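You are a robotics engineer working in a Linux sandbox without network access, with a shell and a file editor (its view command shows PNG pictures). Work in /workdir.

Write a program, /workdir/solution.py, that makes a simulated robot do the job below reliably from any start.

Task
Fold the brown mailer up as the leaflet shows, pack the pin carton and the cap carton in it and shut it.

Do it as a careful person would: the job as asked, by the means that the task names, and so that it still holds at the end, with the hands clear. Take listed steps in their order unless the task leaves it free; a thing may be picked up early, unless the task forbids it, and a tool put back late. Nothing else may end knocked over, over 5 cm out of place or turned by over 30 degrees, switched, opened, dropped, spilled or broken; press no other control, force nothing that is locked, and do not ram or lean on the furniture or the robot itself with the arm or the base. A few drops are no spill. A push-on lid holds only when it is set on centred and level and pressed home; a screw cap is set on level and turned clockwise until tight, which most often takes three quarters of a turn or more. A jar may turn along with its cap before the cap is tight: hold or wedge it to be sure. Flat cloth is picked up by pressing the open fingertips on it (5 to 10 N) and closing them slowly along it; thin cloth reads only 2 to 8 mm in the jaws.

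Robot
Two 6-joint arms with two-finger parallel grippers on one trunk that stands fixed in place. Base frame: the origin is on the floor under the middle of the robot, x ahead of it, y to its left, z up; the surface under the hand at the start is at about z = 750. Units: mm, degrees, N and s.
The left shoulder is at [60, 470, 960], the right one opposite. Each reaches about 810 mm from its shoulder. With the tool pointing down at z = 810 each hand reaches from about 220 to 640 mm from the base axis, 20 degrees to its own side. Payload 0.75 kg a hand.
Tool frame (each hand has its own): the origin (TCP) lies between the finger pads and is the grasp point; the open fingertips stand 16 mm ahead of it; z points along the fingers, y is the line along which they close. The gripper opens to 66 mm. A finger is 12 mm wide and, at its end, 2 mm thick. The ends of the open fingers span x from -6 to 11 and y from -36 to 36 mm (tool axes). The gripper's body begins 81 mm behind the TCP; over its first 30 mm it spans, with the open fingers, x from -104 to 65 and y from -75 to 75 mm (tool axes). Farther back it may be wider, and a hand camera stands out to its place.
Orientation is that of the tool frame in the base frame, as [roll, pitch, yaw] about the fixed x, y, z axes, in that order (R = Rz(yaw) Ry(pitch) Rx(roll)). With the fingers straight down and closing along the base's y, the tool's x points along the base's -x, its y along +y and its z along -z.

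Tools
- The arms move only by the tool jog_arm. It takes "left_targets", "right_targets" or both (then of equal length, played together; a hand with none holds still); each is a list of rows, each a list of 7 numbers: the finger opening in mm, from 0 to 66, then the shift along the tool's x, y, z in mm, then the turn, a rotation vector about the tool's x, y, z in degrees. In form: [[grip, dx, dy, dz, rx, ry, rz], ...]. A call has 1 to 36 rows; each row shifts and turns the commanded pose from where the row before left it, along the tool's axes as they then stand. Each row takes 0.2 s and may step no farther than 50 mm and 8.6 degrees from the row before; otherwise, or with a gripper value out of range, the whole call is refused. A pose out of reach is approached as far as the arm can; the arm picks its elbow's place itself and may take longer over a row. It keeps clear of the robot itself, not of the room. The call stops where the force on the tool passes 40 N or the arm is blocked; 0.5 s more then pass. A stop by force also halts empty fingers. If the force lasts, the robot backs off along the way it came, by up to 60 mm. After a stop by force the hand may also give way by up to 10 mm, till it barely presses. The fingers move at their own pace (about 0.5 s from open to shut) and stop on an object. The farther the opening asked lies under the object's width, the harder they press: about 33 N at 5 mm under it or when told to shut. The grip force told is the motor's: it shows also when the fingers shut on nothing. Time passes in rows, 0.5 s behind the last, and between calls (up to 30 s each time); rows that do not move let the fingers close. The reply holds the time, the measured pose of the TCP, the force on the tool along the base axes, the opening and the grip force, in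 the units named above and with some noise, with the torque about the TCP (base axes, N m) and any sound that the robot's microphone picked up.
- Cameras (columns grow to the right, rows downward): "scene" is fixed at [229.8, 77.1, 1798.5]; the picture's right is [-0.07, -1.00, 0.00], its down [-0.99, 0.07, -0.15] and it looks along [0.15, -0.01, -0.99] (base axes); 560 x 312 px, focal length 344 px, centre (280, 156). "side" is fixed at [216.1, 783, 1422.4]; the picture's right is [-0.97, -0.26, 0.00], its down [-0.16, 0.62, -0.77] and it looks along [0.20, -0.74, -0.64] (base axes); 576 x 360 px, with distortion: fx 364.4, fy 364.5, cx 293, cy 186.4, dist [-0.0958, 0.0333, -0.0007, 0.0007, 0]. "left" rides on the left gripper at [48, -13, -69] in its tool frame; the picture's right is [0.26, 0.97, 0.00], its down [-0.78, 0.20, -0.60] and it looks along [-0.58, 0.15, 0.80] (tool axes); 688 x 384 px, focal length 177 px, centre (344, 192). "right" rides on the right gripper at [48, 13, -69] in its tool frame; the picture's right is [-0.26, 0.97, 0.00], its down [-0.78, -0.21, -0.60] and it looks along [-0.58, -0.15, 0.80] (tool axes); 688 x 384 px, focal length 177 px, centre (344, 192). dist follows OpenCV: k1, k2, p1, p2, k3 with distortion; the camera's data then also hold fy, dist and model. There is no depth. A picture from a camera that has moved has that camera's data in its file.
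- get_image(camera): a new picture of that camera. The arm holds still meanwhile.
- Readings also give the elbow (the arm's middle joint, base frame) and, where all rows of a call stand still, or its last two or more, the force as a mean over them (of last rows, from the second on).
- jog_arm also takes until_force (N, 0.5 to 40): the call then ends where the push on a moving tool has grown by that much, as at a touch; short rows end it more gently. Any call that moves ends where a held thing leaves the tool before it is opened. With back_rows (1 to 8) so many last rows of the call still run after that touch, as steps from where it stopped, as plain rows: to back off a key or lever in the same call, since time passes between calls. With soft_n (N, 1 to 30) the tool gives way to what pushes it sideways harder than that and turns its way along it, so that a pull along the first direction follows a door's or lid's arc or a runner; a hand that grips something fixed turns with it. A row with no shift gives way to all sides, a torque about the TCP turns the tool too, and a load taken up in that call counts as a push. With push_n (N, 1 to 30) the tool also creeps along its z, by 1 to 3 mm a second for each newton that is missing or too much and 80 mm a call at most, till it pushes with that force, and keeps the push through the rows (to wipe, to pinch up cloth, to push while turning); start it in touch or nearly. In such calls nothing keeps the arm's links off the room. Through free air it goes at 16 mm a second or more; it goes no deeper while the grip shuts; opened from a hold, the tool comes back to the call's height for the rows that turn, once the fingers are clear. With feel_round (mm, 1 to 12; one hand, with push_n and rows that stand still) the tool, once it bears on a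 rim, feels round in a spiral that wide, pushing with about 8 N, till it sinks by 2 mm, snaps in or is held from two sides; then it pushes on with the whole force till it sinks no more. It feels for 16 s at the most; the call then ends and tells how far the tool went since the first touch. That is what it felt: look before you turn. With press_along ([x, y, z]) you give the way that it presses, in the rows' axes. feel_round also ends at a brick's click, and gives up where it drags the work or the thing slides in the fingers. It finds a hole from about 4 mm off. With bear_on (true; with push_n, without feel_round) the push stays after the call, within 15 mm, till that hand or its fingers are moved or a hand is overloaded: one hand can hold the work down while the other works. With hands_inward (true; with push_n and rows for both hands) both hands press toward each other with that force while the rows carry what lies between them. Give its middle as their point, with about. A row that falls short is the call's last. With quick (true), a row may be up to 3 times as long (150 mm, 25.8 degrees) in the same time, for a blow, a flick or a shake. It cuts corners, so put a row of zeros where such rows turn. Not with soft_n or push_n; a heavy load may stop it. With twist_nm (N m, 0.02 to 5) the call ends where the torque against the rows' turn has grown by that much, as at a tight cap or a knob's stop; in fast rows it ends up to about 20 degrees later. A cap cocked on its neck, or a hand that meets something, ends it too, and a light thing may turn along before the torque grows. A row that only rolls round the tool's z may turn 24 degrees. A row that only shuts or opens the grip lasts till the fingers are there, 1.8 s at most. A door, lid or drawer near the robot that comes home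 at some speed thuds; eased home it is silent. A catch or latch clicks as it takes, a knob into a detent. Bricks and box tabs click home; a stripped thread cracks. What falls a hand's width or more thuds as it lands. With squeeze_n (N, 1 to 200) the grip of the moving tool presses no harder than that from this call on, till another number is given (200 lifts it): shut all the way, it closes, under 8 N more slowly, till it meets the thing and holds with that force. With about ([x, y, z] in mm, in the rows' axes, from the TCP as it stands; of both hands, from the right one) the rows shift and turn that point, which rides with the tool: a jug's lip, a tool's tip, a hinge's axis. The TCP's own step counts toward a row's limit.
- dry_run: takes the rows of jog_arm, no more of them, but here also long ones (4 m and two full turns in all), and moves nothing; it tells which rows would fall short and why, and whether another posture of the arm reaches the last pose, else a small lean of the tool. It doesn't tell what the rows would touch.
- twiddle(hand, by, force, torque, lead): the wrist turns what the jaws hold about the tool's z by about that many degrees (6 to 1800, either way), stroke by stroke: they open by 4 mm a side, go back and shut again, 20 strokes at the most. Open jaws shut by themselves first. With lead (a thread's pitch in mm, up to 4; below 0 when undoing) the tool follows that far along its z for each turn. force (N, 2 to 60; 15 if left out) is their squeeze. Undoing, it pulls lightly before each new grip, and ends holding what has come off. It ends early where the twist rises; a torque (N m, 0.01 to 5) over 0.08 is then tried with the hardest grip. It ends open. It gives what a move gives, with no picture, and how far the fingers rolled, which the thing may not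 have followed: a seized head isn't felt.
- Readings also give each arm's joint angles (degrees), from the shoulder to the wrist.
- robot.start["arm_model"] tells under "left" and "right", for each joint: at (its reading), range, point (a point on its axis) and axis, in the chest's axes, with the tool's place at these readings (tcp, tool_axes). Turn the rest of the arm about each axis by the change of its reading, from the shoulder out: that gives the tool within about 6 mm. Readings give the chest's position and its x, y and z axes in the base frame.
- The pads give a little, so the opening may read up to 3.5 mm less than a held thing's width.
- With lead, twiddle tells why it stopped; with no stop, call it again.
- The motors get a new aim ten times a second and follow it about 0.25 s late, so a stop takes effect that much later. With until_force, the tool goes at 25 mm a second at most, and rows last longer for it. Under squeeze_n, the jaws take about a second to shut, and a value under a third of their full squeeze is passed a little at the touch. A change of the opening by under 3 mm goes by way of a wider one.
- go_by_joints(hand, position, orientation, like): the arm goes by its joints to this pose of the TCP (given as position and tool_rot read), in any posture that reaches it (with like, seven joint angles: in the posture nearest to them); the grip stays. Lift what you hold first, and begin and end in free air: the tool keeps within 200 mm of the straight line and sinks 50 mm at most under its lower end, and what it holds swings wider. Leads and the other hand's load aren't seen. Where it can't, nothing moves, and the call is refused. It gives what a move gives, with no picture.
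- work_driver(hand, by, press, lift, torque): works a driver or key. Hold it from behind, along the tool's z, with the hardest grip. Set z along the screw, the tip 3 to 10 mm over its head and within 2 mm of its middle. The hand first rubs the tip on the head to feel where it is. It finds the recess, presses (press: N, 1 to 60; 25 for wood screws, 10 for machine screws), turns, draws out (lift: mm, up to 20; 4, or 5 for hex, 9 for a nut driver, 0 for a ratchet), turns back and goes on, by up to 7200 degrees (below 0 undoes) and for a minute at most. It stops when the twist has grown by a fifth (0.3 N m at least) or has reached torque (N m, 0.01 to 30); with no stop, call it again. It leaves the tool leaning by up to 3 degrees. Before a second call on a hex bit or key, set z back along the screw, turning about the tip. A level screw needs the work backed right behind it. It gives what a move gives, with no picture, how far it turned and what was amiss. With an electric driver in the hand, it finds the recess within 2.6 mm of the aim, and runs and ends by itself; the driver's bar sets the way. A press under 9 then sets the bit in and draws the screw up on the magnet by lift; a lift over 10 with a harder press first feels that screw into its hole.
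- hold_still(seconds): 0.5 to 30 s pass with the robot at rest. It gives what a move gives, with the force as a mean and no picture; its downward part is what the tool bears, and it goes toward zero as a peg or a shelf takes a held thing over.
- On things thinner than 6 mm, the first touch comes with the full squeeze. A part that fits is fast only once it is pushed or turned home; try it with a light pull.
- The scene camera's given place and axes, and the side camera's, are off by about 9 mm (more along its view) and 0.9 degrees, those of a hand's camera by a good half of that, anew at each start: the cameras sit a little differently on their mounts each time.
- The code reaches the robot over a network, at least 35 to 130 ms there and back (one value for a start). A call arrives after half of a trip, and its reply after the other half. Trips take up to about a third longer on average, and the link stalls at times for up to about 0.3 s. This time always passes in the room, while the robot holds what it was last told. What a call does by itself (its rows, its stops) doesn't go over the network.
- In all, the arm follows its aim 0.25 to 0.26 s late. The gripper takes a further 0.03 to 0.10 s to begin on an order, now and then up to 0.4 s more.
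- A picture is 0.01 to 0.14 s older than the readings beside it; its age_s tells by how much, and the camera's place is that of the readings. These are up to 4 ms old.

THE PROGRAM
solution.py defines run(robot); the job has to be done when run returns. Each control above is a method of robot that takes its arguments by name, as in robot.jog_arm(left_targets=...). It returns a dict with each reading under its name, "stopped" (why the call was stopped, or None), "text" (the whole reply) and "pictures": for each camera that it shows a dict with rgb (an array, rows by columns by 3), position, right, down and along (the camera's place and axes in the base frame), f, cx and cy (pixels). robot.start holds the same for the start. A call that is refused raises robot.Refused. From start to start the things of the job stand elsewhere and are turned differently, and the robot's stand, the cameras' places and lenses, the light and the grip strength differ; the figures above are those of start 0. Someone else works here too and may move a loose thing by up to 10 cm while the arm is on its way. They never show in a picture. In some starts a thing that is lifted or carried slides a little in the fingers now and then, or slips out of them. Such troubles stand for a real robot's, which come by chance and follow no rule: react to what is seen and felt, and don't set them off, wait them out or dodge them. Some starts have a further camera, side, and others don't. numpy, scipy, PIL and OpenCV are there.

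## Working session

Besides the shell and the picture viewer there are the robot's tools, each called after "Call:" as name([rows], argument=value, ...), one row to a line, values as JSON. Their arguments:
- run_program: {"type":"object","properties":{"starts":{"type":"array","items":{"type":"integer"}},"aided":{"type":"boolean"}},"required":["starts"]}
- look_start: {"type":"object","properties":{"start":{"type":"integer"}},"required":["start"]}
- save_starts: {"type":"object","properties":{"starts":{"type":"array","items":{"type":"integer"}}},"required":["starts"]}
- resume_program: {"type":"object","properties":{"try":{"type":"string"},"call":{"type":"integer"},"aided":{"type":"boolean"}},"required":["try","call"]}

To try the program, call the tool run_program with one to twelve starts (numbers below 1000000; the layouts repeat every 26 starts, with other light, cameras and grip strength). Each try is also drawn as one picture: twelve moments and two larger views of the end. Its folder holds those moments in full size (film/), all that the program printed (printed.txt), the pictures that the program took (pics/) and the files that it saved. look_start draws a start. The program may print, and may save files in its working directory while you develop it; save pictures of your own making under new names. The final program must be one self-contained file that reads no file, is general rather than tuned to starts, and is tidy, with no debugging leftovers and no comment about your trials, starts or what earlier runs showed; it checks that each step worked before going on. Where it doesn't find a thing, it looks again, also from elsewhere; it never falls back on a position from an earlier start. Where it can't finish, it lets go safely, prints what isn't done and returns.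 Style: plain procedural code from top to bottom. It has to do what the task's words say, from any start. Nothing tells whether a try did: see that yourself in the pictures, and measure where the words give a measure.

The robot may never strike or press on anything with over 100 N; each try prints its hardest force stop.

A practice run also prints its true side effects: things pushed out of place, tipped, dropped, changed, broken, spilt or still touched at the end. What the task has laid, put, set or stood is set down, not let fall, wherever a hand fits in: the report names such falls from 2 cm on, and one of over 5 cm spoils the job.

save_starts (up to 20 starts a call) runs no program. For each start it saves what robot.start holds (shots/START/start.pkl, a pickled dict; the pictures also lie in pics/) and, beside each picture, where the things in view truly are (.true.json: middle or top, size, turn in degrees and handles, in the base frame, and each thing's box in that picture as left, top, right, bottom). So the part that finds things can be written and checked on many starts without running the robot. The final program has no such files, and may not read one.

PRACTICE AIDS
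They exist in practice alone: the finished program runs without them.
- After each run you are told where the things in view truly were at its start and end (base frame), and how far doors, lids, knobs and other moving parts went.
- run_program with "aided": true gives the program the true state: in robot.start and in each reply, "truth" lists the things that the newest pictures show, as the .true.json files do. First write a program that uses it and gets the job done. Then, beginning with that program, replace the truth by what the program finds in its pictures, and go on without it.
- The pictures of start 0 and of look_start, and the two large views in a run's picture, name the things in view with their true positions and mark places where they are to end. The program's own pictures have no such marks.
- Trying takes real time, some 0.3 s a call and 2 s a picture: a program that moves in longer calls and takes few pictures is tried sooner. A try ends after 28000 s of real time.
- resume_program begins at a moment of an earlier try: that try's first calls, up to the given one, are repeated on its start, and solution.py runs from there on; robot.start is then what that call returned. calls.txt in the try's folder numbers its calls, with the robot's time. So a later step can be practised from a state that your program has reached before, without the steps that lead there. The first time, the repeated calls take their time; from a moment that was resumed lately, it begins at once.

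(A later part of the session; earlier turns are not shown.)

```bash
cd /workdir && cat src/c_fold.py
```

```text
# ---------------------------------------------------------------- handling the card

HOME = np.array([378.0, 0.0, 0.0])                          # where both arms reach all of the box


def on_flap(crease, outwards, radius, degrees, behind=0.0):
    """A point of a flap that is hinged on the table at crease and lay towards outwards; behind is off its outer face."""
    return np.array([*crease, CARD / 2]) + swing(outwards, degrees, radius, -behind)


def swing(outwards, degrees, along=0.0, across=0.0):
    """A vector given along a rising flap, from its crease outwards, and across it, the way it folds."""
    out, cos, sin = heading(outwards), np.cos(np.radians(degrees)), np.sin(np.radians(degrees))
    return along * (cos * out + sin * UP) + across * (cos * UP - sin * out)


def on_panel(panel, point, angles, behind=0.0):
    """Where a point of the flat blank is at these fold angles; behind is off the panel's outer face."""
    rotation, origin = panel_poses(angles)[panel]
    return rotation @ [*point, -behind] + origin


def handle(panel, point, inwards, angles, flip=1):
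    """The pose of a hand that pinches a panel at a point of the flat blank, fingers pointing towards inwards."""
    rotation, origin = panel_poses(angles)[panel]
    along = heading(inwards)
    return rotation @ [*point, CARD / 2] + origin, rotation @ np.stack([np.cross(flip * UP, along), flip * UP, along], 1)


def hold(hand, spot, rotation, force, grip=0):
    """Press the fingertips on the card, so that it stays put while the other hand folds."""
    spot = np.array([*spot, CARD])
    move(hand, [way(spot + 10 * UP - 25 * rotation[:, 2], rotation, grip)], pace=35)
    move(hand, [way(spot + 8 * UP)], pace=12)
    move(hand, [way(spot, push=-force * UP)], pace=3); tell('hold', hand)


def let_go(hand, rise=70):
    move(hand, [way(push=np.zeros(3)), way(where(hand) + 10 * UP), way(where(hand) + 10 * UP + rise * backwards(hand))], pace=15)


def pin_floor(hand):
    rotation = own(hand, 93, 46, 180)
    jump(hand, (15, 170 * SIDE[hand], 95), rotation, grip=0)
    check_place()
    move(hand, [way((20, 120 * SIDE[hand], 45), rotation)], pace=30)
    hold(hand, (22, 62 * SIDE[hand]), rotation, 15)


def pin_side(hand):
    rotation = own(hand, 90, 40, 90)
    jump(hand, (0, 200 * SIDE[hand], 90), rotation, grip=66)
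    hold(hand, (0, 144 * SIDE[hand]), rotation, 15, 66)


def drag(goal, spot):
    """Press both hands on the card, either side of its middle, and slide it over the table to goal = (x, y, yaw)."""
    spots = {hand: np.array([spot[0], spot[1] * side, CARD]) for hand, side in SIDE.items()}
    for _ in range(3):
        if np.abs((STATE['box'] - goal) / (9, 10, 3)).max() < 1:
            return
        leans = {}
        for hand in SIDE:
            easy = [each for each in (own(hand, 65, 18, 180), own(hand, 85, 33, 180), own(hand, 115, 28, 180), own(hand, 100, 40, 180))
                    if all(within_reach(hand, to_base(spots[hand] + rise * UP, box), each)
                           for box in np.linspace(STATE['box'], goal, 5) for rise in (0, 40))]
            require(easy, 'the mailer lies out of reach')
            leans[hand] = easy[0]
            jump(hand, spots[hand] + (0, 50 * SIDE[hand], 110), box_axes().T @ leans[hand], grip=0)
        check_place()
        for hand in SIDE:
            hold(hand, spots[hand][:2], box_axes().T @ leans[hand], 10)
        boxes = np.linspace(STATE['box'], goal, 3 + int(np.linalg.norm((STATE['box'] - goal) * (1, 1, 2.4)) / 7))
        paths = {}
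        for hand in SIDE:
            points = np.array([to_box(to_base(spots[hand], box)) for box in boxes])
            pulls = [4.2 * step / np.linalg.norm(step) - 10 * UP for step in np.diff(points, axis=0)]
            paths[hand] = plan(hand, [way(push=pulls[0])] + [way(point, push=pull) for point, pull in zip(points[1:], pulls)]
                               + [way(), way(), way(push=-10 * UP)], pace=20)
        play(paths); tell('dragged', 'left'); tell('', 'right')
        STATE['box'] = np.array(goal, float)
        for hand in SIDE:
            let_go(hand, 90)
            jump(hand, (0, 280 * SIDE[hand], 170), own(hand, 90, 30, 180))
        locate()
    require(np.abs((STATE['box'] - goal) / (15, 15, 5)).max() < 1, 'the mailer did not slide into place')


def peel(hand, crease, outwards, length, rotation, force):
    """Bend a flat flap up a little: the lower fingertip slides along the table, leans on its edge and lifts it by friction."""
    out = heading(outwards)
    finger = -1 if rotation[2, 1] > 0 else 1
    edge = on_flap(crease, outwards, length + 1, 0)
    move(hand, [way(edge + 10 * out + 30 * UP, rotation, 66)], finger, pace=35)
    move(hand, [way(edge + 10 * out + 6 * UP)], finger, pace=12)
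    move(hand, [way(edge + 9 * out - UP, push=-3 * UP)], finger, pace=3); tell('down', hand, finger)
    bias = (where(hand, finger) - edge)[2] * UP
    move(hand, [way(edge + bias, push=-3 * UP - 2.5 * out), way(push=-2.5 * UP - (force + 1.5) * out)], finger, pace=3); tell('edge', hand, finger)
    bias += np.clip((where(hand, finger) - edge) @ out, -4, 4) * out
    move(hand, [way(edge + bias), way(edge + bias + 4 * UP, push=-force * out)], finger, pace=1); tell('lift', hand, finger)
    move(hand, [way(on_flap(crease, outwards, length + 1, each) + bias, push=swing(outwards, each, -force, 1))
                for each in range(8, 49, 4)], finger, pace=2.5)
    sunk = (on_flap(crease, outwards, length + 1, 48) + bias - where(hand, finger)) @ swing(outwards, 48, 1); tell('peel %.1f' % sunk, hand, finger)
    pause(2)
    move(hand, [way(push=np.zeros(3)), way(on_flap(crease, outwards, length + 18, 36))], finger, pace=10); tell('set', hand, finger)
    return sunk < 8


# ---------------------------------------------------------------- the back and front walls

def swing_back_wall():
    """The right hand takes the lid by its wing and swings lid and back wall far over; card keeps only part of a fold."""
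    def grasp(degrees, inwards):
        angles = {'back wall': degrees, 'lid': np.interp(degrees, [60, 140], [0, -5]), 'right wing': np.interp(degrees, [0, 70], [45, 0])}
        return handle('right wing', (170, -87), inwards, angles, -1)

    jump('left', (150, 60, 110), tilted(90, 40))
    jump('right', (173, -150, 110), tilted(-90, 35), -1)
    check_place()
    hold('left', (168, 20), tilted(90, 40), 18)
    require(any(peel('right', (175, -76.9), -90, 49.5, tilted(-90, 35), 7) for _ in range(3)), 'the wing did not come up')
    move('right', [way((160, -170, 90), grip=44)], -1)
    point, rotation = grasp(0, 80)
    jump('right', (160, -170, 90), rotation, 1)
    move('right', [way((168, -143, 8))], 1, pace=15)
    move('right', [way((168, -140, 0), push=-2 * UP), way((170, -105, 0)), way((170, -95, 4), push=np.zeros(3)), way((170, -86, 7)),
                   way(grip=10)], 1, pace=5)
    move('right', [way(point, rotation, 0)], pace=5); tell('clamp', 'right')
    let_go('left')
    move('left', [way((0, 142, 60), own('left', 90, 40, 90), 66)], pace=30)
    hold('left', (0, 142), own('left', 90, 40, 90), 15, 66)
    move('right', [way(*grasp(each, 80)) for each in range(5, 26, 5)]
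         + [way(grip=10), way(), way(), way(*grasp(30, 110)), way(grip=0), way(), way()]
         + [way(*grasp(each, 110), push=swing(0, each, 0, each / 70)) for each in range(35, 136, 5)], pace=11); tell('140', 'right')
    pause(6)
    move('right', [way(*grasp(each, 110), push=np.zeros(3)) for each in range(130, 76, -5)] + [way(grip=40), way((60, -190, 160))], pace=15); tell('back', 'right')
    STATE['angles'].update({'back wall': 72, 'right wing': 12})


def press_back_wall():
    """Press the back wall over from behind, farther than the lid can lever it."""
    def at(degrees, b=66, behind=4, rise=0, force=0):
        towards, lean = (np.interp(degrees, [80, 105, 140], values) for values in ([60, 48, 40], [57, 48, 30]))
        return way(on_panel('back wall', (103, -b), {'back wall': degrees}, behind) + rise * UP, own('right', towards, lean, 180), 0,
                   swing(0, degrees, 0, force))

    start = min(angle('back wall'), 80)
    jump('right', (20, -240, 130), own('right', 70, 50, 180), grip=0)
    move('right', [at(start, 190, 22, 30), at(start, 120, 20), at(start, 66, 14)], pace=25); tell('behind', 'right')
    move('right', [at(each, force=each / 100) for each in np.linspace(start, 139, 11)], pace=6); tell('140', 'right')
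    move('right', [way(where('right') + swing(0, 140, 0, 10), push=swing(0, 158, 0, 12))], pace=3); tell('147', 'right')
    pause(10)
    move('right', [at(each) for each in range(140, 85, -6)] + [at(84, 66, 12), at(84, 130, 18), at(84, 200, 20, 50)], pace=15); tell('back', 'right')
    STATE['angles'].update({'back wall': 86, 'left back ear': -10, 'right back ear': -10})


def raise_back_wall():
    stands = [one_of('back wall', 0, 20, 40, 55, 70, 80, 88)]
    locate(None, stands)
    if angle('back wall') < 30:
        STATE['angles'] = {}
        drag((max(326, STATE['first x'] - 50), 0, 0), (80, 105))
        swing_back_wall()
    else:
        pin_side('left')
    locate('right', stands)
    require(angle('back wall') > 30, 'the back wall did not come up')
    press_back_wall()
    locate('right', stands)
    require(angle('back wall') > 78, 'the back wall springs back too far')
    let_go('left')


def swing_front_wall():
    crease = (-51.5, 24)

    def at(degrees, force):
        lean, grip = (np.interp(degrees, [5, 40, 70, 115], values) for values in ([18, 30, 38, 50], [66, 66, 55, 26]))
        return way(on_flap(crease, 180, 47, degrees), tilted(180, lean, -90), grip, swing(180, degrees, 0, force))

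    jump('right', (-110, -150, 130), tilted(180, 6, -90), 1, 66)
    move('right', [way((-112, 24, 85))], 1, pace=40)
    if angle('front wall') < 10:
        move('left', [way(push=(-2, 0, -17))])
        any(peel('right', crease, 180, 58.9, tilted(180, 6, -90), 4.5) for _ in range(3))
        move('left', [way(push=-15 * UP)])
    move('right', [way((-124, 24, 45)), way((-122, 24, 20), tilted(180, 14, -90)), way((-120, 24, 4))], 1, pace=10)
    move('right', [way((-117, 24, 0.5), push=-2 * UP), way((-104, 24, 0.5), tilted(180, 18, -90))], 1, pace=3); tell('low', 'right', 1)
    move('right', [at(each, each / 70) for each in range(4, 45, 5)], 1, pace=5); tell('44', 'right', 1)
    move('right', [at(each, each / 70) for each in range(50, 141, 5)] + [at(143, 6)], 1, pace=7); tell('140', 'right', 1)
    pause(9)
    move('right', [at(140, 0), way(on_flap(crease, 180, 52, 115, 2), grip=50), way(on_flap(crease, 180, 60, 80, 6), grip=66),
                   way((-90, 10, 110)), way((-80, -150, 140))], 1, pace=12); tell('front', 'right', 1)


def raise_front_wall():
    stands = [one_of('front wall', 0, 25, 45, 60, 75, 87)]
    locate(None, stands)
    drag((max(398, STATE['first x'] + 40), 0, 0), (10, 140))
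    pin_floor('left')
    locate('right', stands)
    swing_front_wall()
    locate('right', stands)
    require(angle('front wall') > 78, 'the front wall does not stand')
    STATE['angles'].update({'left front ear': -12, 'right front ear': -12})
    let_go('left', 130)
    rest('left')


# ---------------------------------------------------------------- the ears and the side walls

def press_down(hand, force):
    """With a wall in the fingers: slide the box home if it has strayed, and press it on the table."""
    if np.abs((STATE['box'] - HOME) / (12, 12, 3.5)).max() > 1:
        position, rotation = STATE[hand]['goal']
        point, rotation = to_box(position + rotation @ fingertip(0, 0)), box_axes().T @ rotation
        STATE['box'] = HOME
        move(hand, [way(point, rotation)], pace=7)
    move(hand, [way(push=-force * UP)]); tell('press', hand)


def front_wall_grasp(hand, degrees):
    point, rotation = handle('front wall', (-88, 34 * SIDE[hand]), -32 * SIDE[hand], {'front wall': degrees}, SIDE[hand])
    return point + 16 * rotation[:, 2], rotation


def clamp_front_wall(hand, degrees):
    """Pinch the front wall from above and press it down, which holds the box and leaves its inside free."""
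    if STATE[hand]['holds'] != 'front wall':
        free_hand(OTHER[hand])
        locate()
        point, rotation = front_wall_grasp(hand, 86)
        jump(hand, point - 146 * rotation[:, 2] - (10, 0, 0), rotation, grip=50)
        check_place()
        move(hand, [way(point - 86 * rotation[:, 2] - (6, 0, 0), rotation)], pace=30)
        move(hand, [way(point)], pace=15)
        move(hand, [way(grip=12), way(grip=0), way(), way()], pace=10); tell('clamp', hand)
        STATE[hand]['holds'] = 'front wall'
        press_down(hand, 19)
    move(hand, [way(*front_wall_grasp(hand, degrees))], pace=2)
    STATE['angles']['front wall'] = degrees


def free_hand(hand):
    if STATE[hand]['holds']:
        release(hand)
    rest(hand)


def fold_ear(hand, end):
    panel, side = hand + ' %s ear' % end, SIDE[hand]

    def at(degrees, behind=4, shift=(0, 0, 0)):
        radius = np.interp(degrees, [30, 80, 110, 145], [31, 26, 30, 38])
        spot = (51.5 + np.interp(degrees, [-10, 60, 150], [10, 19, 13]) if end == 'back' else -65, side * (84.8 + radius))
        towards = np.interp(degrees, [0, 60], [78, 106])
        rotation = own(hand, towards, 54, towards - 3) if end == 'back' else own(hand, np.interp(degrees, [0, 60], [98, 90]), 47, 195)
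        return way(on_panel(panel, spot, {**STATE['angles'], panel: degrees}, behind) + np.array(shift) * [1, side, 1], rotation, 0)

    jump(hand, *at(-20, 30, (0, 120, 90))[:2], grip=0)
    move(hand, [at(-20, 30, (0, 80, 45)), at(-20, 30, (0, 40, 8)), at(-20, 30, (0, 9, 0))], pace=30)
    for first in range(-18, 120, 56):
        move(hand, [at(each) for each in range(first, first + 57, 8)], pace=7); tell('%d' % (first + 56), hand)
        require(np.linalg.norm(lag(hand)) < 17, 'the %s jams' % panel)
    STATE['angles'][panel] = 85
    pause(7)
    move(hand, [at(125, 6), at(105, 7), at(85, 8), at(76, 12, (0, 12, 2)), at(76, 12, (0, 80, 55)), at(76, 12, (0, 120, 100))], pace=12); tell(panel, hand)


def fold_ears(hand):
    ears = [one_of(hand + ' %s ear' % end, 85, 10, -10) for end in ('back', 'front')]
    clamp_front_wall(OTHER[hand], 86)
    locate(hand, ears)
    for end in ('back', 'front'):
        if angle(hand + ' %s ear' % end) < 50:
            fold_ear(hand, end)
    locate(hand, ears)
    require(all(angle(hand + ' %s ear' % end) > 50 for end in ('back', 'front')), 'an ear still stands out')


def prop_back_wall(hand):
    """Push the lid's wing forwards until the back wall stands upright."""
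    def at(degrees, b=100):
        return way(on_panel('lid', (172, SIDE[hand] * b), {'back wall': degrees}, 5), own(hand, 72, 62, 180), 0)

    jump(hand, *at(62, 210)[:2], grip=0)
    move(hand, [at(62)], pace=25)
    move(hand, [at(80), at(95)], pace=7); tell('prop', hand)
    move(hand, [at(80)], pace=2)
    move(hand, [at(72), at(72, 210)], pace=25); tell('nudged', hand)
    STATE['angles']['back wall'] = 87


def side_wall(hand, outer, top, inner):
    return {hand + ' outer wall': outer, hand + ' wall top': top, hand + ' inner wall': inner}


def side_wall_way(hand, outer, top, inner, reach, lean, tilt, grip):
    """The waypoint at which the outer finger bears on the inner wall; once the wall is up, the fingers straddle it."""
    point = on_panel(hand + ' inner wall', (0, (154 + reach) * SIDE[hand]), side_wall(hand, outer, top, inner), 1)
    if outer == 90:
        grip = min(55, (90 - SIDE[hand] * point[1]) / np.cos(np.radians(lean)) - 2)
    return way(point, turn([0, -tilt, 0]) @ own(hand, 90, lean, 180), grip)


def lift_side_wall(hand):
    """Get the fingertips under the side flap and push it up and over the ears."""
    side = SIDE[hand]
    jump(hand, (-22, 260 * side, 110), own(hand, 90, 33, 180), grip=66)
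    any(peel(hand, (-26, 152 * side), 90 * side, 58, own(hand, 90, 30, 180), 5) for _ in range(2))
    move(hand, [way((-10, 230 * side, 40), own(hand, 90, 44, 180), 0), way((-10, 224 * side, 5))], -side, pace=15)
    move(hand, [way((-8, 220 * side, 0.5), push=-2 * UP), way((0, 201 * side, 0.5))], -side, pace=4); tell('low', hand, -side)
    move(hand, [way(push=np.zeros(3))] + [side_wall_way(hand, *each) for each in (
        (0, 0, 9, 46, 46, 0, 0), (6, 4, 30, 44, 46, 0, 0), (25, 9, 38, 42, 46, 0, 0), (50, 12, 50, 40, 48, 0, 0),
        (64, 12, 62, 38, 48, 0, 55), (72, 12, 78, 36, 48, 0, 50), (90, 12, 82, 35, 35, 6, 0))], -side, pace=7); tell('over', hand, -side)
    choose([take('scene'), take(hand)], [side_wall(hand, 90, 50, 30), side_wall(hand, 0, 0, 0)])
    require(angle(hand + ' outer wall') > 0, 'the side flap did not come up')


def lock_side_wall(hand):
    """Comb the inner wall down, pinch both and rock the hand: outwards lifts the tab over the floor, inwards presses it into its slot."""
    side = SIDE[hand]

    def at(lean, width, grip=0, height=24):
        return way((0, side * (89.5 - width / 2), height), turn([-side * lean, 0, 0]) @ turn([0, -28, 0]) @ tilted(0, 0), grip)

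    STATE['clicked'] = False
    for each in ((90, 12, 104, 35, 27, 12, 0), (90, 12, 125, 37, 20, 18, 0), (90, 30, 125, 37, 12, 25, 0)):
        move(hand, [side_wall_way(hand, *each)], -side, pace=5); tell('comb', hand, -side)
    move(hand, [at(6, 28, 28, 26), at(0, 24, 24)], pace=5)
    move(hand, [way(grip=0), way(), way(), way()], pace=30); tell('pinch', hand)
    for out, back in ((5, -7), (10, -10), (14, -13)):
        move(hand, [at(out, 13)], pace=3); tell('out', hand)
        if opening(hand) < 14:
            move(hand, [at(0, 10), at(back, 10)], pace=3); tell('in', hand)
        if STATE['clicked']:
            break
    move(hand, [at(0, 10), at(0, 10, 30), at(5, 10, 30, 55), at(18, 6, 30, 78), way((-15, side * 150, 130))], pace=15); tell('locked', hand)


def roll_side_wall(hand):
    stands = [[side_wall(hand, *each) for each in ((88, 82, 98), (80, 45, 100), (55, 35, 40), (25, 10, 15), (0, 0, 0))]]
    clamp_front_wall(OTHER[hand], 91)
    locate(hand, stands)
    if angle('back wall') < 85 and angle(hand + ' outer wall') < 70:
        prop_back_wall(hand)
    if angle(hand + ' outer wall') < 70:
        lift_side_wall(hand)
    else:
        point, rotation, grip, _ = side_wall_way(hand, 90, 12, 104, 35, 27, 12, 0)
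        jump(hand, (-25, 130 * SIDE[hand], 130), rotation, -SIDE[hand], grip)
        move(hand, [way(point + 30 * UP)], -SIDE[hand])
    lock_side_wall(hand)
    locate(hand, stands)
    require(STATE['clicked'] and angle(hand + ' outer wall') > 70, 'its tab did not click home')
    STATE['angles'].update(side_wall(hand, 90, 82, 98))
```

```bash
cd /workdir && cat src/d_pack.py src/e_shut.py
```

```text
# ---------------------------------------------------------------- the cartons

CARTONS = {'left': ('pin carton', 'blue', (80.0, 54.0, 17.0)), 'right': ('cap carton', 'orange', (66.0, 46.0, 18.0))}
SWEPT = ((230, 520, 265), (340, 410, 360), (200, 555, 215), (200, 650, 135))        # x from, x to and |y| of where the work passes low


def find_carton(view, hand, near, span, cell, yaws, lift=0.0):
    """Search a picture for a carton's top, a coloured frame round a white label; gives (x, y, yaw) and a score."""
    _, colour, (length, width, height) = CARTONS[hand]
    half, reach = int(56 / cell), (np.array(span) / cell).astype(int)
    plan = plan_view(view, view[colour], height + lift, cell, near, half + reach)
    x, y = np.mgrid[-half:half + 1, -half:half + 1] * cell
    blur = max(cell, 0.6 * np.linalg.norm(camera_of(view, [*near[:2], 0])[1]) / view['lens'][0])
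    best = (-1.0, None)
    for yaw in yaws:
        along, across = (np.abs(x * way[0] + y * way[1]) for way in (heading(yaw), heading(yaw + 90)))
        top, label = (np.clip(0.5 + np.minimum(share * length / 2 - along, share * width / 2 - across) / blur / 2.5, 0, 1)
                      for share in (1.0, 0.78))
        frame = (top - label - (top - label).mean()).astype(np.float32)
        power = cv2.matchTemplate(plan ** 2, np.ones_like(frame), cv2.TM_CCORR)
        scores = cv2.matchTemplate(plan, frame, cv2.TM_CCORR) / np.sqrt((power + 0.003 * frame.size) * (frame ** 2).sum())
        row, column = np.unravel_index(np.argmax(scores), scores.shape)
        if scores[row, column] > best[0]:
            best = (scores[row, column], np.array([near[0] + cell * (row - reach[0]), near[1] + cell * (column - reach[1]), yaw]))
    return best[1], best[0]


def seek_carton(hand):
    """Where a carton lies on the table, seen from above or else by a hand's camera."""
    for camera in ('scene', hand, OTHER[hand]):
        if camera in SIDE:
            jump(camera, to_box((400, 270 * SIDE[camera], TABLE + 280)), box_axes().T @ own(camera, 90, 0, 90), grip=66)
        place, score = find_carton(take(camera), hand, (440, 0), (240, 590), 3.0, range(0, 180, 6)); tell('seek %s %.2f' % (f0(place), score))
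        if camera in SIDE:
            rest(camera)
        if score > (0.55 if camera in SIDE else 0.42):
            return place
    raise Trouble('the %s is not to be seen' % CARTONS[hand][0])


def sight_carton(hand, near, lift=0.0):
    """A close look with the hand's own camera."""
    view = take(hand)
    place = find_carton(view, hand, near, (120, 120), 3.0, near[2] + np.arange(-90, 90, 6), lift)[0]
    place, score = find_carton(view, hand, place, (7, 7), 1.0, place[2] + np.arange(-6, 7, 1.5), lift); tell('sight %s %.2f' % (f0(place - near), score))
    require(score > 0.5, 'the %s is not under the hand' % CARTONS[hand][0])
    return place


def grasp_axes(yaw, tilt):
    """Fingers closing across a carton whose length lies along yaw; the camera is at that end and the body leans away from it."""
    return turn([0, 0, yaw]) @ turn([0, -tilt, 0]) @ tilted(0, 0, 0)


def over(place, height, tilt, grip=None):
    """The waypoint of a hand that grasps a carton at place = (x, y, yaw) of the base frame."""
    return way(to_box((*place[:2], TABLE + height)), box_axes().T @ grasp_axes(place[2], tilt), grip)


def graspable(hand, place, tilt):
    return all(within_reach(hand, np.array([*place[:2], TABLE + height]), grasp_axes(place[2], tilt)) for height in (5, 80))


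def holding(hand):
    return abs(opening(hand) - CARTONS[hand][2][1]) < 6


def pick(hand, place, tilt):
    """Grasp the carton that lies at place and lift it a little."""
    jump(hand, *over(place, 85, tilt)[:2], grip=66)
    for height, slip in ((30, 20), (6, 8)):
        seen = sight_carton(hand, place)
        require(np.linalg.norm(seen - place) < slip, 'the %s has moved' % CARTONS[hand][0])
        place = seen
        move(hand, [over(place, height, tilt)], pace=0.4 * height + 4)
    require(lag(hand)[2] < 6, 'a finger came down on the %s' % CARTONS[hand][0])
    move(hand, [way(grip=CARTONS[hand][2][1] - 6), way(), way(), way()], pace=10); tell('grasp', hand)
    require(holding(hand), 'the %s is not in the fingers' % CARTONS[hand][0])
    STATE[hand]['holds'] = 'carton'
    move(hand, [over(place, 21, tilt)], pace=8); tell('lift', hand)


def in_the_way(hand, place, margin):
    length, width, _ = CARTONS[hand][2]
    for along, across in np.mgrid[-0.5:0.6:0.5, -0.5:0.6:0.5].reshape(2, -1).T:
        x, y, _ = to_base((along * length, across * width, 0), place)
        spot = tuple(float(v) for v in to_box((x, y, TABLE))[:2])
        if (any(near - margin < x < far + margin and abs(y) < wide + margin for near, far, wide in SWEPT)
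                or any(cv2.pointPolygonTest(np.array(each, np.float32), spot, True) > -margin for each in OUTLINES.values())):
            return True
    return False


def park(hand, place):
    """Carry a carton, low over the table, to where it is out of the hands' way and lies well for packing.

    The table may end on the left, and cables lie on the right, so it goes little farther out than it was."""
    side = SIDE[hand]
    widest = np.clip(place[1] + 25, 268, 390) if hand == 'left' else 345
    spots = [np.array([x, side * y, side * yaw]) for x in range(470, 590, 15) for y in np.arange(widest, 245, -15) for yaw in (40, 15, 90)]
    spots.sort(key=lambda spot: np.linalg.norm(spot[:2] - place[:2]) + 3 * max(0, spot[0] - 500))
    for spot in [each for each in spots if graspable(hand, each, 12) and not in_the_way(hand, each, 9)][:6]:
        for tilt in (12, -12, 0, 24, -24, 34, -34):
            for swivel in (spot[2] - place[2] + 90) % 180 - np.array([90, 270, -90]):
                for yaw in (place[2], place[2] + 180):
                    route = np.linspace([*place[:2], yaw], [*spot[:2], yaw + swivel], 13)
                    if abs(swivel) < 140 and all(graspable(hand, each, tilt) for each in route):
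                        pick(hand, route[0], tilt)
                        move(hand, [over(each, 21, tilt) for each in route[3::3]], pace=14)
                        require(holding(hand), 'the %s slipped out of the fingers' % CARTONS[hand][0])
                        move(hand, [over(route[-1], 5.5, tilt)], pace=4); tell('parked', hand)
                        STATE[hand]['holds'] = None
                        move(hand, [way(grip=66), way(), way(), over(route[-1], 85, tilt)], pace=15)
                        rest(hand)
                        return
    raise Trouble('the %s lies out of reach' % CARTONS[hand][0])


def clear_carton(hand):
    """See that a carton lies out of the way of the folding."""
    locate()
    place = seek_carton(hand)
    if in_the_way(hand, place, 3):
        park(hand, place)
        require(not in_the_way(hand, seek_carton(hand), -5), 'it does not lie where it was put')


def packed(view, hand):
    """Where a carton lies in the box, in the mailer's frame; None if it is not in it."""
    place, score = find_carton(view, hand, STATE['box'], (45, 75), 1.5, STATE['box'][2] + np.arange(-90, 90, 6), CARD); tell('packed %s %.2f' % (f0(to_box((*place[:2], TABLE))), score))
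    point = to_box((*place[:2], TABLE))
    return point if score > 0.5 and abs(point[0]) < 30 and abs(point[1]) < 60 else None


def look_inside(hand):
    jump(hand, (-45, 130 * SIDE[hand], 170), own(hand, 120, 38, 110), grip=66)
    return take(hand)


def stow(hand, lift):
    """Carry the held carton over the side wall and set it down on its half of the floor, or lift mm higher."""
    side, width = SIDE[hand], CARTONS[hand][2][1]
    rotation = grasp_axes(0, 12)
    b = side * (54.5 - width / 2)
    move(hand, [way((10, side * 190, 24), rotation)], pace=16)
    move(hand, [way((0, side * 160, 80)), way((0, b + side * 3, 80))], pace=20); tell('above', hand)
    require(holding(hand), 'the %s slipped out of the fingers' % CARTONS[hand][0])
    tip = where(hand)
    a = np.clip(tip[0] - to_box((*sight_carton(hand, np.array([*to_base(tip)[:2], STATE['box'][2]]), tip[2] - 6)[:2], TABLE))[0], -22, 16) + 1
    move(hand, [way((a, b + side * 3, 26 + lift)), way((a, b, 14 + lift)), way((a, b, 7.5 + lift))], pace=6); tell('down', hand)
    require(lag(hand)[2] < 9, 'the %s caught on something' % CARTONS[hand][0])
    STATE[hand]['holds'] = None
    move(hand, [way(grip=width + 4), way(), way()], pace=6); tell('open', hand)
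    move(hand, [way((a, b, 32 + lift))], pace=6)
    move(hand, [way((-5, b + side * 3, 90)), way((-30, side * 150, 130))], pace=20); tell('out', hand)


def pack(hand):
    for each in SIDE:
        free_hand(each)
    if locate() > 0 and np.abs((STATE['box'] - HOME) / (20, 20, 7)).max() > 1:
        clamp_front_wall('left' if STATE['box'][1] > 0 else 'right', 88)
        for each in SIDE:
            free_hand(each)
    locate(hand)
    view = look_inside(hand)
    if packed(view, hand) is None:
        other = packed(view, OTHER[hand])
        rest(hand)
        for _ in range(2):
            place = seek_carton(hand)
            place[2] = SIDE[hand] * ((SIDE[hand] * place[2] + 50) % 180 - 50)
            if graspable(hand, place, 12):
                break
            park(hand, place)
        pick(hand, place, 12)
        check_place()
        stow(hand, 18 if other is not None and SIDE[hand] * other[1] > -16 else 0)
        require(packed(look_inside(hand), hand) is not None, 'it is not seen in the box')
    rest(hand)

# ---------------------------------------------------------------- the lid

def clamp_side_wall(hand):
    """Pinch a finished side wall from the front and press it down."""
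    side = SIDE[hand]
    rotation = turn([side * 3, 0, 0]) @ tilted(180, 40)
    point = np.array([-4, side * 85, 41])
    free_hand(OTHER[hand])
    locate()
    jump(hand, point - 120 * rotation[:, 2] + [0, side * 70, 0], rotation, grip=34)
    check_place()
    move(hand, [way(point - 100 * rotation[:, 2], rotation), way(point)], pace=18)
    move(hand, [way(grip=16), way(grip=0), way(), way()], pace=10)
    require(5 < opening(hand) < 15, 'the side wall is not in the fingers')
    STATE[hand]['holds'] = 'side wall'
    press_down(hand, 15)


def fold_tuck(hand):
    """Pinch the tuck flap's end from the side and roll the wrist."""
    side, start = SIDE[hand], int(angle('tuck flap'))

    def at(degrees, grip, out=0):
        point, rotation = handle('tuck flap', (243, 55 * side), -108 * side, {**STATE['angles'], 'tuck flap': degrees}, side)
        return way(point - out * rotation[:, 2] + 2 * UP, rotation, grip)

    jump(hand, *at(start, 56, 130)[:2], grip=56)
    move(hand, [at(start, 56 if start < 30 else 36)], pace=20)
    move(hand, [at(start, 12), at(start, 0), way(), way()], pace=10); tell('pinch', hand)
    move(hand, [at(each, 0) for each in np.linspace(start, 125, 25)], pace=9); tell('125', hand)
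    pause(6)
    move(hand, [at(each, 0) for each in range(120, 74, -5)] + [at(75, 24), way(), at(75, 24, 40), at(75, 24, 130)], pace=14); tell('tuck', hand)
    STATE['angles']['tuck flap'] = 72


def fold_wing(hand):
    """The front finger of the open hand sweeps the wing round; then the hand closes over wing and lid, like a peg."""
    side = SIDE[hand]
    rotation = own(hand, 90, 72, 90)
    front = 1 if rotation[0, 1] < 0 else -1

    def at(a, b, grip=66):
        return way((a, side * b, 112), rotation, grip)

    jump(hand, (86, 215 * side, 130), rotation, front, 66)
    move(hand, [at(86, 110)], front, pace=20)
    move(hand, [at(40, 108), at(10, 102)], front, pace=6); tell('forward', hand, front)
    move(hand, [at(5, 90), at(8, 75), at(18, 58, 60), at(28, 47, 45)], front, pace=5); tell('round', hand, front)
    move(hand, [at(38, 47, 19), way()], front, pace=4); tell('peg', hand, front)
    pause(8)
    move(hand, [at(24, 52, 50), at(16, 75, 60), at(16, 100, 60), at(16, 200, 60)], front, pace=10); tell('wing', hand, front)
    STATE['angles'].update({hand + ' wing': 88, 'back wall': 88, 'lid': 0})


def fold_flaps(hand):
    """Fold the wing on this hand's side, and the tuck flap if it still stands up."""
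    flaps = [one_of('tuck flap', 0, 25, 50, 72), one_of(hand + ' wing', 0, 15, 40, 65, 88)]
    clamp_side_wall(OTHER[hand])
    locate(hand, flaps)
    if angle('tuck flap') < 55:
        fold_tuck(hand)
    if angle(hand + ' wing') < 75:
        fold_wing(hand)
    locate(hand, flaps)
    require(angle('tuck flap') > 55 and angle(hand + ' wing') > 75, 'they spring back too far')


def pin_ridge(hand):
    """Square the box against both open fingertips, then press them on top of its side wall, clear of the wing's way."""
    side = SIDE[hand]
    rotation = own(hand, 90, 70, 90)
    jump(hand, (-8, side * 170, 95), rotation, grip=56)
    check_place()
    move(hand, [way((-8, side * 104, 44), rotation)], pace=20)
    move(hand, [way((-8, side * 85, 44))], pace=3); tell('squared', hand)
    STATE['box'] = np.r_[to_base([0, where(hand)[1] - side * 90.5, 0])[:2], STATE['box'][2]]
    move(hand, [way((-8, side * 99, 48)), way((-8, side * 97, 78)), way((-8, side * 84.5, 76))], pace=6); tell('above', hand)
    move(hand, [way((-8, side * 84.5, 67.5)), way(push=-10 * UP)], pace=2); tell('ridge', hand)


def straddle(lid, tuck, spare=0, out=0):
    """The waypoint at which one of the right hand's fingertips lies on the lid and the other on the tuck flap."""
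    angles = {**STATE['angles'], 'lid': lid + 90 - angle('back wall'), 'tuck flap': tuck}
    rear, front = (on_panel(panel, (a, -25), angles) for panel, a in (('lid', 178), ('tuck flap', 242)))
    lean = np.degrees(np.arctan2(rear[2] - front[2], rear[0] - front[0]))
    rotation = turn([0, -lean, 0]) @ own('right', 90, np.interp(lid, [5, 40], [55, 0]), 90)
    return way((rear + front) / 2 - out * rotation[:, 2], rotation, min(66, np.linalg.norm(rear - front) + spare))


def lower_lid():
    """Bring the lid down with the tuck flap bent under it, so that flap and wings go inside; then press it home."""
    def on_lid(lid, lean, grip, push=None):
        angles = {**STATE['angles'], 'lid': lid + 90 - angle('back wall')}
        return way(on_panel('lid', (178, -10), angles), turn([0, -lean, 0]) @ own('right', 90, 0, 90), grip, push)

    start = angle('back wall') + angle('lid') - 90
    point, rotation, grip, _ = straddle(start, angle('tuck flap'), 20, 110)
    jump('right', point, rotation, grip=grip)
    move('right', [straddle(start, angle('tuck flap'), 20)], pace=15); tell('round', 'right')
    for lid, tuck in ((4, 80), (14, 94), (25, 104), (40, 108), (52, 110), (61, 110), (70, 110)):
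        if lid > start:
            move('right', [straddle(lid, tuck)], pace=5); tell('%d %d' % (lid, tuck), 'right')
            require(lag('right')[2] < 14, 'the lid caught on the box')
    rear = 1 if (box_axes().T @ STATE['right']['goal'][1])[0, 1] > 0 else -1
    move('right', [on_lid(74, 12, 56), on_lid(82, 0, 66)], rear, pace=4); tell('82', 'right', rear)
    move('right', [on_lid(90, -5, 66, -6 * UP)], rear, pace=3); tell('90', 'right', rear)
    pause(8)
    move('right', [way(push=np.zeros(3)), way(where('right', rear) + 20 * UP)], rear, pace=3)
    move('right', [way(where('right', rear) + 120 * UP)], rear); tell('end')


def shut_lid():
    stands = [one_of('lid', 0, 15, 30, 45, 60, 72, 82, 91)]
    for hand in SIDE:
        free_hand(hand)
    locate('right', stands)
    if angle('back wall') + angle('lid') < 174:
        pin_ridge('left')
        locate('right', here=True)
        lower_lid()
        move('left', [way(push=np.zeros(3)), way((-8, 86, 80)), way((-8, 170, 110))], pace=10)
        rest('left')
        STATE['angles'].update({'tuck flap': 88})
        locate('right', stands)
        require(angle('back wall') + angle('lid') >= 174, 'it does not stay shut')
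```

```bash
cd /workdir && cat src/f_main.py src/z_dev.py mk.sh tools/v.py; tail -5 solution.py
```

```text
# ---------------------------------------------------------------- the job

def back_off():
    """Set down or let go of whatever the hands hold, and take them away."""
    for hand in SIDE:
        try:
            if STATE[hand]['holds'] == 'carton' and holding(hand):
                tip = where(hand)
                if abs(tip[1]) < 170 and tip[2] > 30:
                    move(hand, [way((tip[0], tip[1], 85)), way((0, 190 * SIDE[hand], 85))])
                move(hand, [way((*where(hand)[:2], 6))], pace=8)
            if where(hand)[2] < 190:
                release(hand)
                move(hand, [way(where(hand) + (0, 40 * SIDE[hand], 40))])
        except Trouble as trouble:
            print('The %s hand could not draw back: %s' % (hand, trouble))
        STATE[hand]['holds'] = None
    for hand in SIDE:
        try:
            rest(hand)
        except Trouble as trouble:
            print('The %s hand could not go to rest: %s' % (hand, trouble))


def attempt(title, step, *arguments):
    """Try a step a few times; each step begins by looking at how things stand and ends by checking its result."""
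    for _ in range(4):
        try:
            step(*arguments)
            return True
        except Trouble as trouble:
            print('Trying to %s: %s' % (title, trouble)); tell()
            back_off()
    return False


def find_blank():
    calibrate()
    STATE['first x'] = STATE['box'][0]


STEPS = [('find the blank', find_blank),
         ('move the pin carton aside', clear_carton, 'left'),
         ('move the cap carton aside', clear_carton, 'right'),
         ('raise the back wall', raise_back_wall),
         ('raise the front wall', raise_front_wall),
         ('fold in the right ears', fold_ears, 'right'),
         ('fold in the left ears', fold_ears, 'left'),
         ('roll the left side wall over', roll_side_wall, 'left'),
         ('roll the right side wall over', roll_side_wall, 'right'),
         ('pack the pin carton', pack, 'left'),
         ('pack the cap carton', pack, 'right'),
         ('fold the tuck flap and the left wing', fold_flaps, 'left'),
         ('fold the right wing', fold_flaps, 'right'),
         ('shut the lid', shut_lid)]


def run(robot):
    wake(robot)
    for number, step in enumerate(STEPS):
        if not attempt(*step):
            print('Not done: ' + '; '.join(each[0] for each in STEPS[number:]))
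            return
    back_off()
    print('The mailer is folded, packed and shut.')

# ================= development only
import pickle, glob
np.set_printoptions(suppress=True, precision=1, linewidth=150)
DEV = dict(n=0, log=[], truth={})
class Proxy:
    def __init__(s, r): s.r = r; s.start = r.start; s.Refused = r.Refused
    def __getattr__(s, k):
        def call(**kw):
            r = getattr(s.r, k)(**kw); DEV['n'] += 1
            DEV['truth'] = {t['name']: t for t in r.get('truth', [])} or DEV['truth']
            if k == 'get_image':
                pickle.dump((r, {a: b for a, b in STATE.items() if a not in ('robot', 'reply')}), open('p%d_%s.pkl' % (DEV['n'], kw['camera']), 'wb'))
            else:
                snd = [l[:200] for l in r['text'].split('\n') if any(w in l.lower() for w in ('sound', 'heard', 'short', 'reach', 'clear of'))]
                if snd: print('   #', DEV['n'], *snd)
                DEV['log'].append((DEV['n'], k, {h: dict(STATE[h]) for h in SIDE}, {a: b for a, b in r.items() if a not in ('pictures', 'text')}))
            return r
        return call
SH = {'left':'L','right':'R','front':'f','back':'b','outer':'out','inner':'in','wall':'','ear':'e','top':'top','lid':'lid','wing':'w','tuck':'tuck','flap':''}
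def f0(v, n=0): return '(' + ' '.join('%.*f' % (n, x) for x in v) + ')'
def parts():
    o = []; s = ''
    for n, t in DEV['truth'].items():
        if 'now' in t and abs(t['now']) > 1 and not any(w in n for w in DEV.get('hide', ())): o.append(''.join(SH[w] for w in n.split()[2:]) + '=%d' % round(t['now']))
        elif n == 'brown mailer':
            q = to_box(t['centre']); s = '[%d %d %d y%d%s] ' % (round(q[0]), round(q[1]), round(q[2]), round(t['yaw'] + 90 - STATE['box'][2]), ' t%d' % t['tilt'] if t['tilt'] > 1 else '')
    return s + ' '.join(sorted(o))
def felt(hand): return box_axes().T @ np.array(STATE['reply'][hand + '_ft_force'])
def tell(tag='', h=None, finger=0):
    s = '%d %s' % (DEV['n'], tag)
    if h:
        p, R = STATE[h]['goal']; g = to_box(p + R @ fingertip(finger, STATE[h]['grip'])); w = where(h, finger)
        s += ' %s%s e%s F%s' % (h[0], f0(w), f0(w - g, 1), f0(felt(h)))
        if STATE[h]['grip'] < STATE['reply'][h + '_grip_width'] - 1: s += ' g%.1f' % STATE['reply'][h + '_grip_width']
    print(s, parts())
def ang(n): return DEV['truth'].get('brown mailer '+n,{}).get('now',-999)
def pic(c, tag=''):
    STATE['robot'].get_image(camera=c); tell('pic ' + c + ' ' + tag)
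def mark(name):
    pickle.dump(({a: b for a, b in STATE.items() if a not in ('robot', 'reply')}, DEV['n']), open('mark_%s.pkl' % name, 'wb')); print('== mark', name, 'call', DEV['n'])
def resume(robot, run, name):
    st, DEV['n'] = pickle.load(open(glob.glob('/workdir/runs/%03d_*/mark_%s.pkl' % (run, name))[0], 'rb'))
    STATE.update(st); STATE.update(robot=Proxy(robot), reply=robot.start); DEV['truth'] = {t['name']: t for t in robot.start.get('truth', [])}
def begin(robot):
    wake(Proxy(robot)); DEV['truth'] = {t['name']: t for t in robot.start.get('truth', [])}
def run(robot):
    try: trial(robot)
    except Trouble as e: print('TROUBLE', e); tell()
    finally: pickle.dump(DEV['log'], open('log.pkl', 'wb'))
def dry(hand, point, R, grip, finger):
    R = box_axes() @ R; p = to_base(point) - R @ fingertip(finger, grip); p0, R0 = read_pose(hand)
    r = STATE['robot'].r.dry_run(**{hand + '_targets': [[float(grip), *map(float, R0.T @ (p - p0)), *map(float, turn_of(R0.T @ R))]]})
    return r['text']
def retruth(off=(2,0)):
    t = DEV['truth']['brown mailer']; STATE['box'] = np.array([t['centre'][0]+off[0], t['centre'][1]+off[1], t['yaw']+90.])
def DEVHOOK(*a): pass
def resume_pic(robot, run, n):
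    st = pickle.load(open(glob.glob('/workdir/runs/%03d_*/p%d_*.pkl' % (run, n))[0], 'rb'))[1]; DEV['n'] = n
    STATE.update(st); STATE.update(robot=Proxy(robot), reply=robot.start); DEV['truth'] = {t['name']: t for t in robot.start.get('truth', [])}

def true_carton(hand):
    t = DEV['truth'][CARTONS[hand][0]]; return to_box(t['centre'])[:2], t['yaw'] - STATE['box'][2]
def cartons(): print('  ', *['%s%s y%d t%d' % (n[:3], f0(to_box(t['centre'])), t['yaw'] - STATE['box'][2], t['tilt']) for n, t in DEV['truth'].items() if 'carton' in n])

def report(views, share):
    s = 'LOC %s %s sh%.2f' % ('+'.join(v['name'][0] for v in views), f0(STATE['box'], 1), share)
    s += ' {' + ' '.join(''.join(SH[w] for w in n.split()) + '=%d' % round(a) for n, a in sorted(STATE['angles'].items()) if abs(a) > 2 and (len(views) > 1 or n.split()[0] not in SIDE)) + '}'
    tell(s)
def chain(robot, first=0, last=99, tries=4):
    import time
    t0 = time.time()
    for k, (title, step, *args) in enumerate(STEPS[first:last], first):
        n = 0
        for n in range(tries):
            try: step(*args); break
            except Trouble as e: print('!! %s: %s' % (title, e)); tell(); DEV.setdefault('fails', []).append('%d:%s' % (k, str(e)[:50])); back_off()
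        else:
            print('GAVE UP', k, title); break
        mark('s%d' % k)
    else:
        if last >= len(STEPS): back_off()
    print('SUMMARY step', k, 't', STATE['reply']['t'], 'real', int(time.time() - t0), DEV.get('fails', ''), parts())
#!/bin/bash
cat /workdir/src/[a-y]_*.py /workdir/src/z_dev.py - > /workdir/solution.py; python3 -m py_compile /workdir/solution.py
import sys,glob,cv2,numpy as np
# v.py run [cols] [scale] names...   names: call numbers of pics or f<k> for film frames
run=glob.glob(f'/workdir/runs/{int(sys.argv[1]):03d}_*')[0]; cols=int(sys.argv[2]); sc=float(sys.argv[3])
import pickle
ims=[]
for n in sys.argv[4:]:
    crop=None
    if ':' in n: n,c=n.split(':'); crop=[int(x) for x in c.split(',')]
    if n[0]=='f': im=cv2.imread(glob.glob(f'{run}/film/{int(n[1:]):02d}_*')[0])
    else:
        r=pickle.load(open(glob.glob(f'{run}/p{n}_*.pkl')[0],'rb'))[0]; im=list(r['pictures'].values())[0]['rgb'][:,:,::-1].copy()
        im=(255*(im/255.)**0.8).astype(np.uint8)
    if crop: im=im[crop[1]:crop[3],crop[0]:crop[2]]; im=cv2.resize(im,None,fx=600/im.shape[1],fy=600/im.shape[1],interpolation=cv2.INTER_CUBIC)
    im=cv2.resize(im,None,fx=sc,fy=sc,interpolation=cv2.INTER_CUBIC if sc>1 else cv2.INTER_AREA)
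    cv2.putText(im,n,(3,16),0,0.6,(0,255,255),2); ims.append(im)
h=max(x.shape[0] for x in ims); w=max(x.shape[1] for x in ims); rows=-(-len(ims)//cols)
M=np.zeros((h*rows,w*cols,3),np.uint8)
for k,x in enumerate(ims): M[k//cols*h:k//cols*h+x.shape[0],k%cols*w:k%cols*w+x.shape[1]]=x
cv2.imwrite('/workdir/view/a.png',M)
    else:
        if last >= len(STEPS): back_off()
    print('SUMMARY step', k, 't', STATE['reply']['t'], 'real', int(time.time() - t0), DEV.get('fails', ''), parts())
def trial(robot):
    begin(robot); chain(robot,0,5,2)
```

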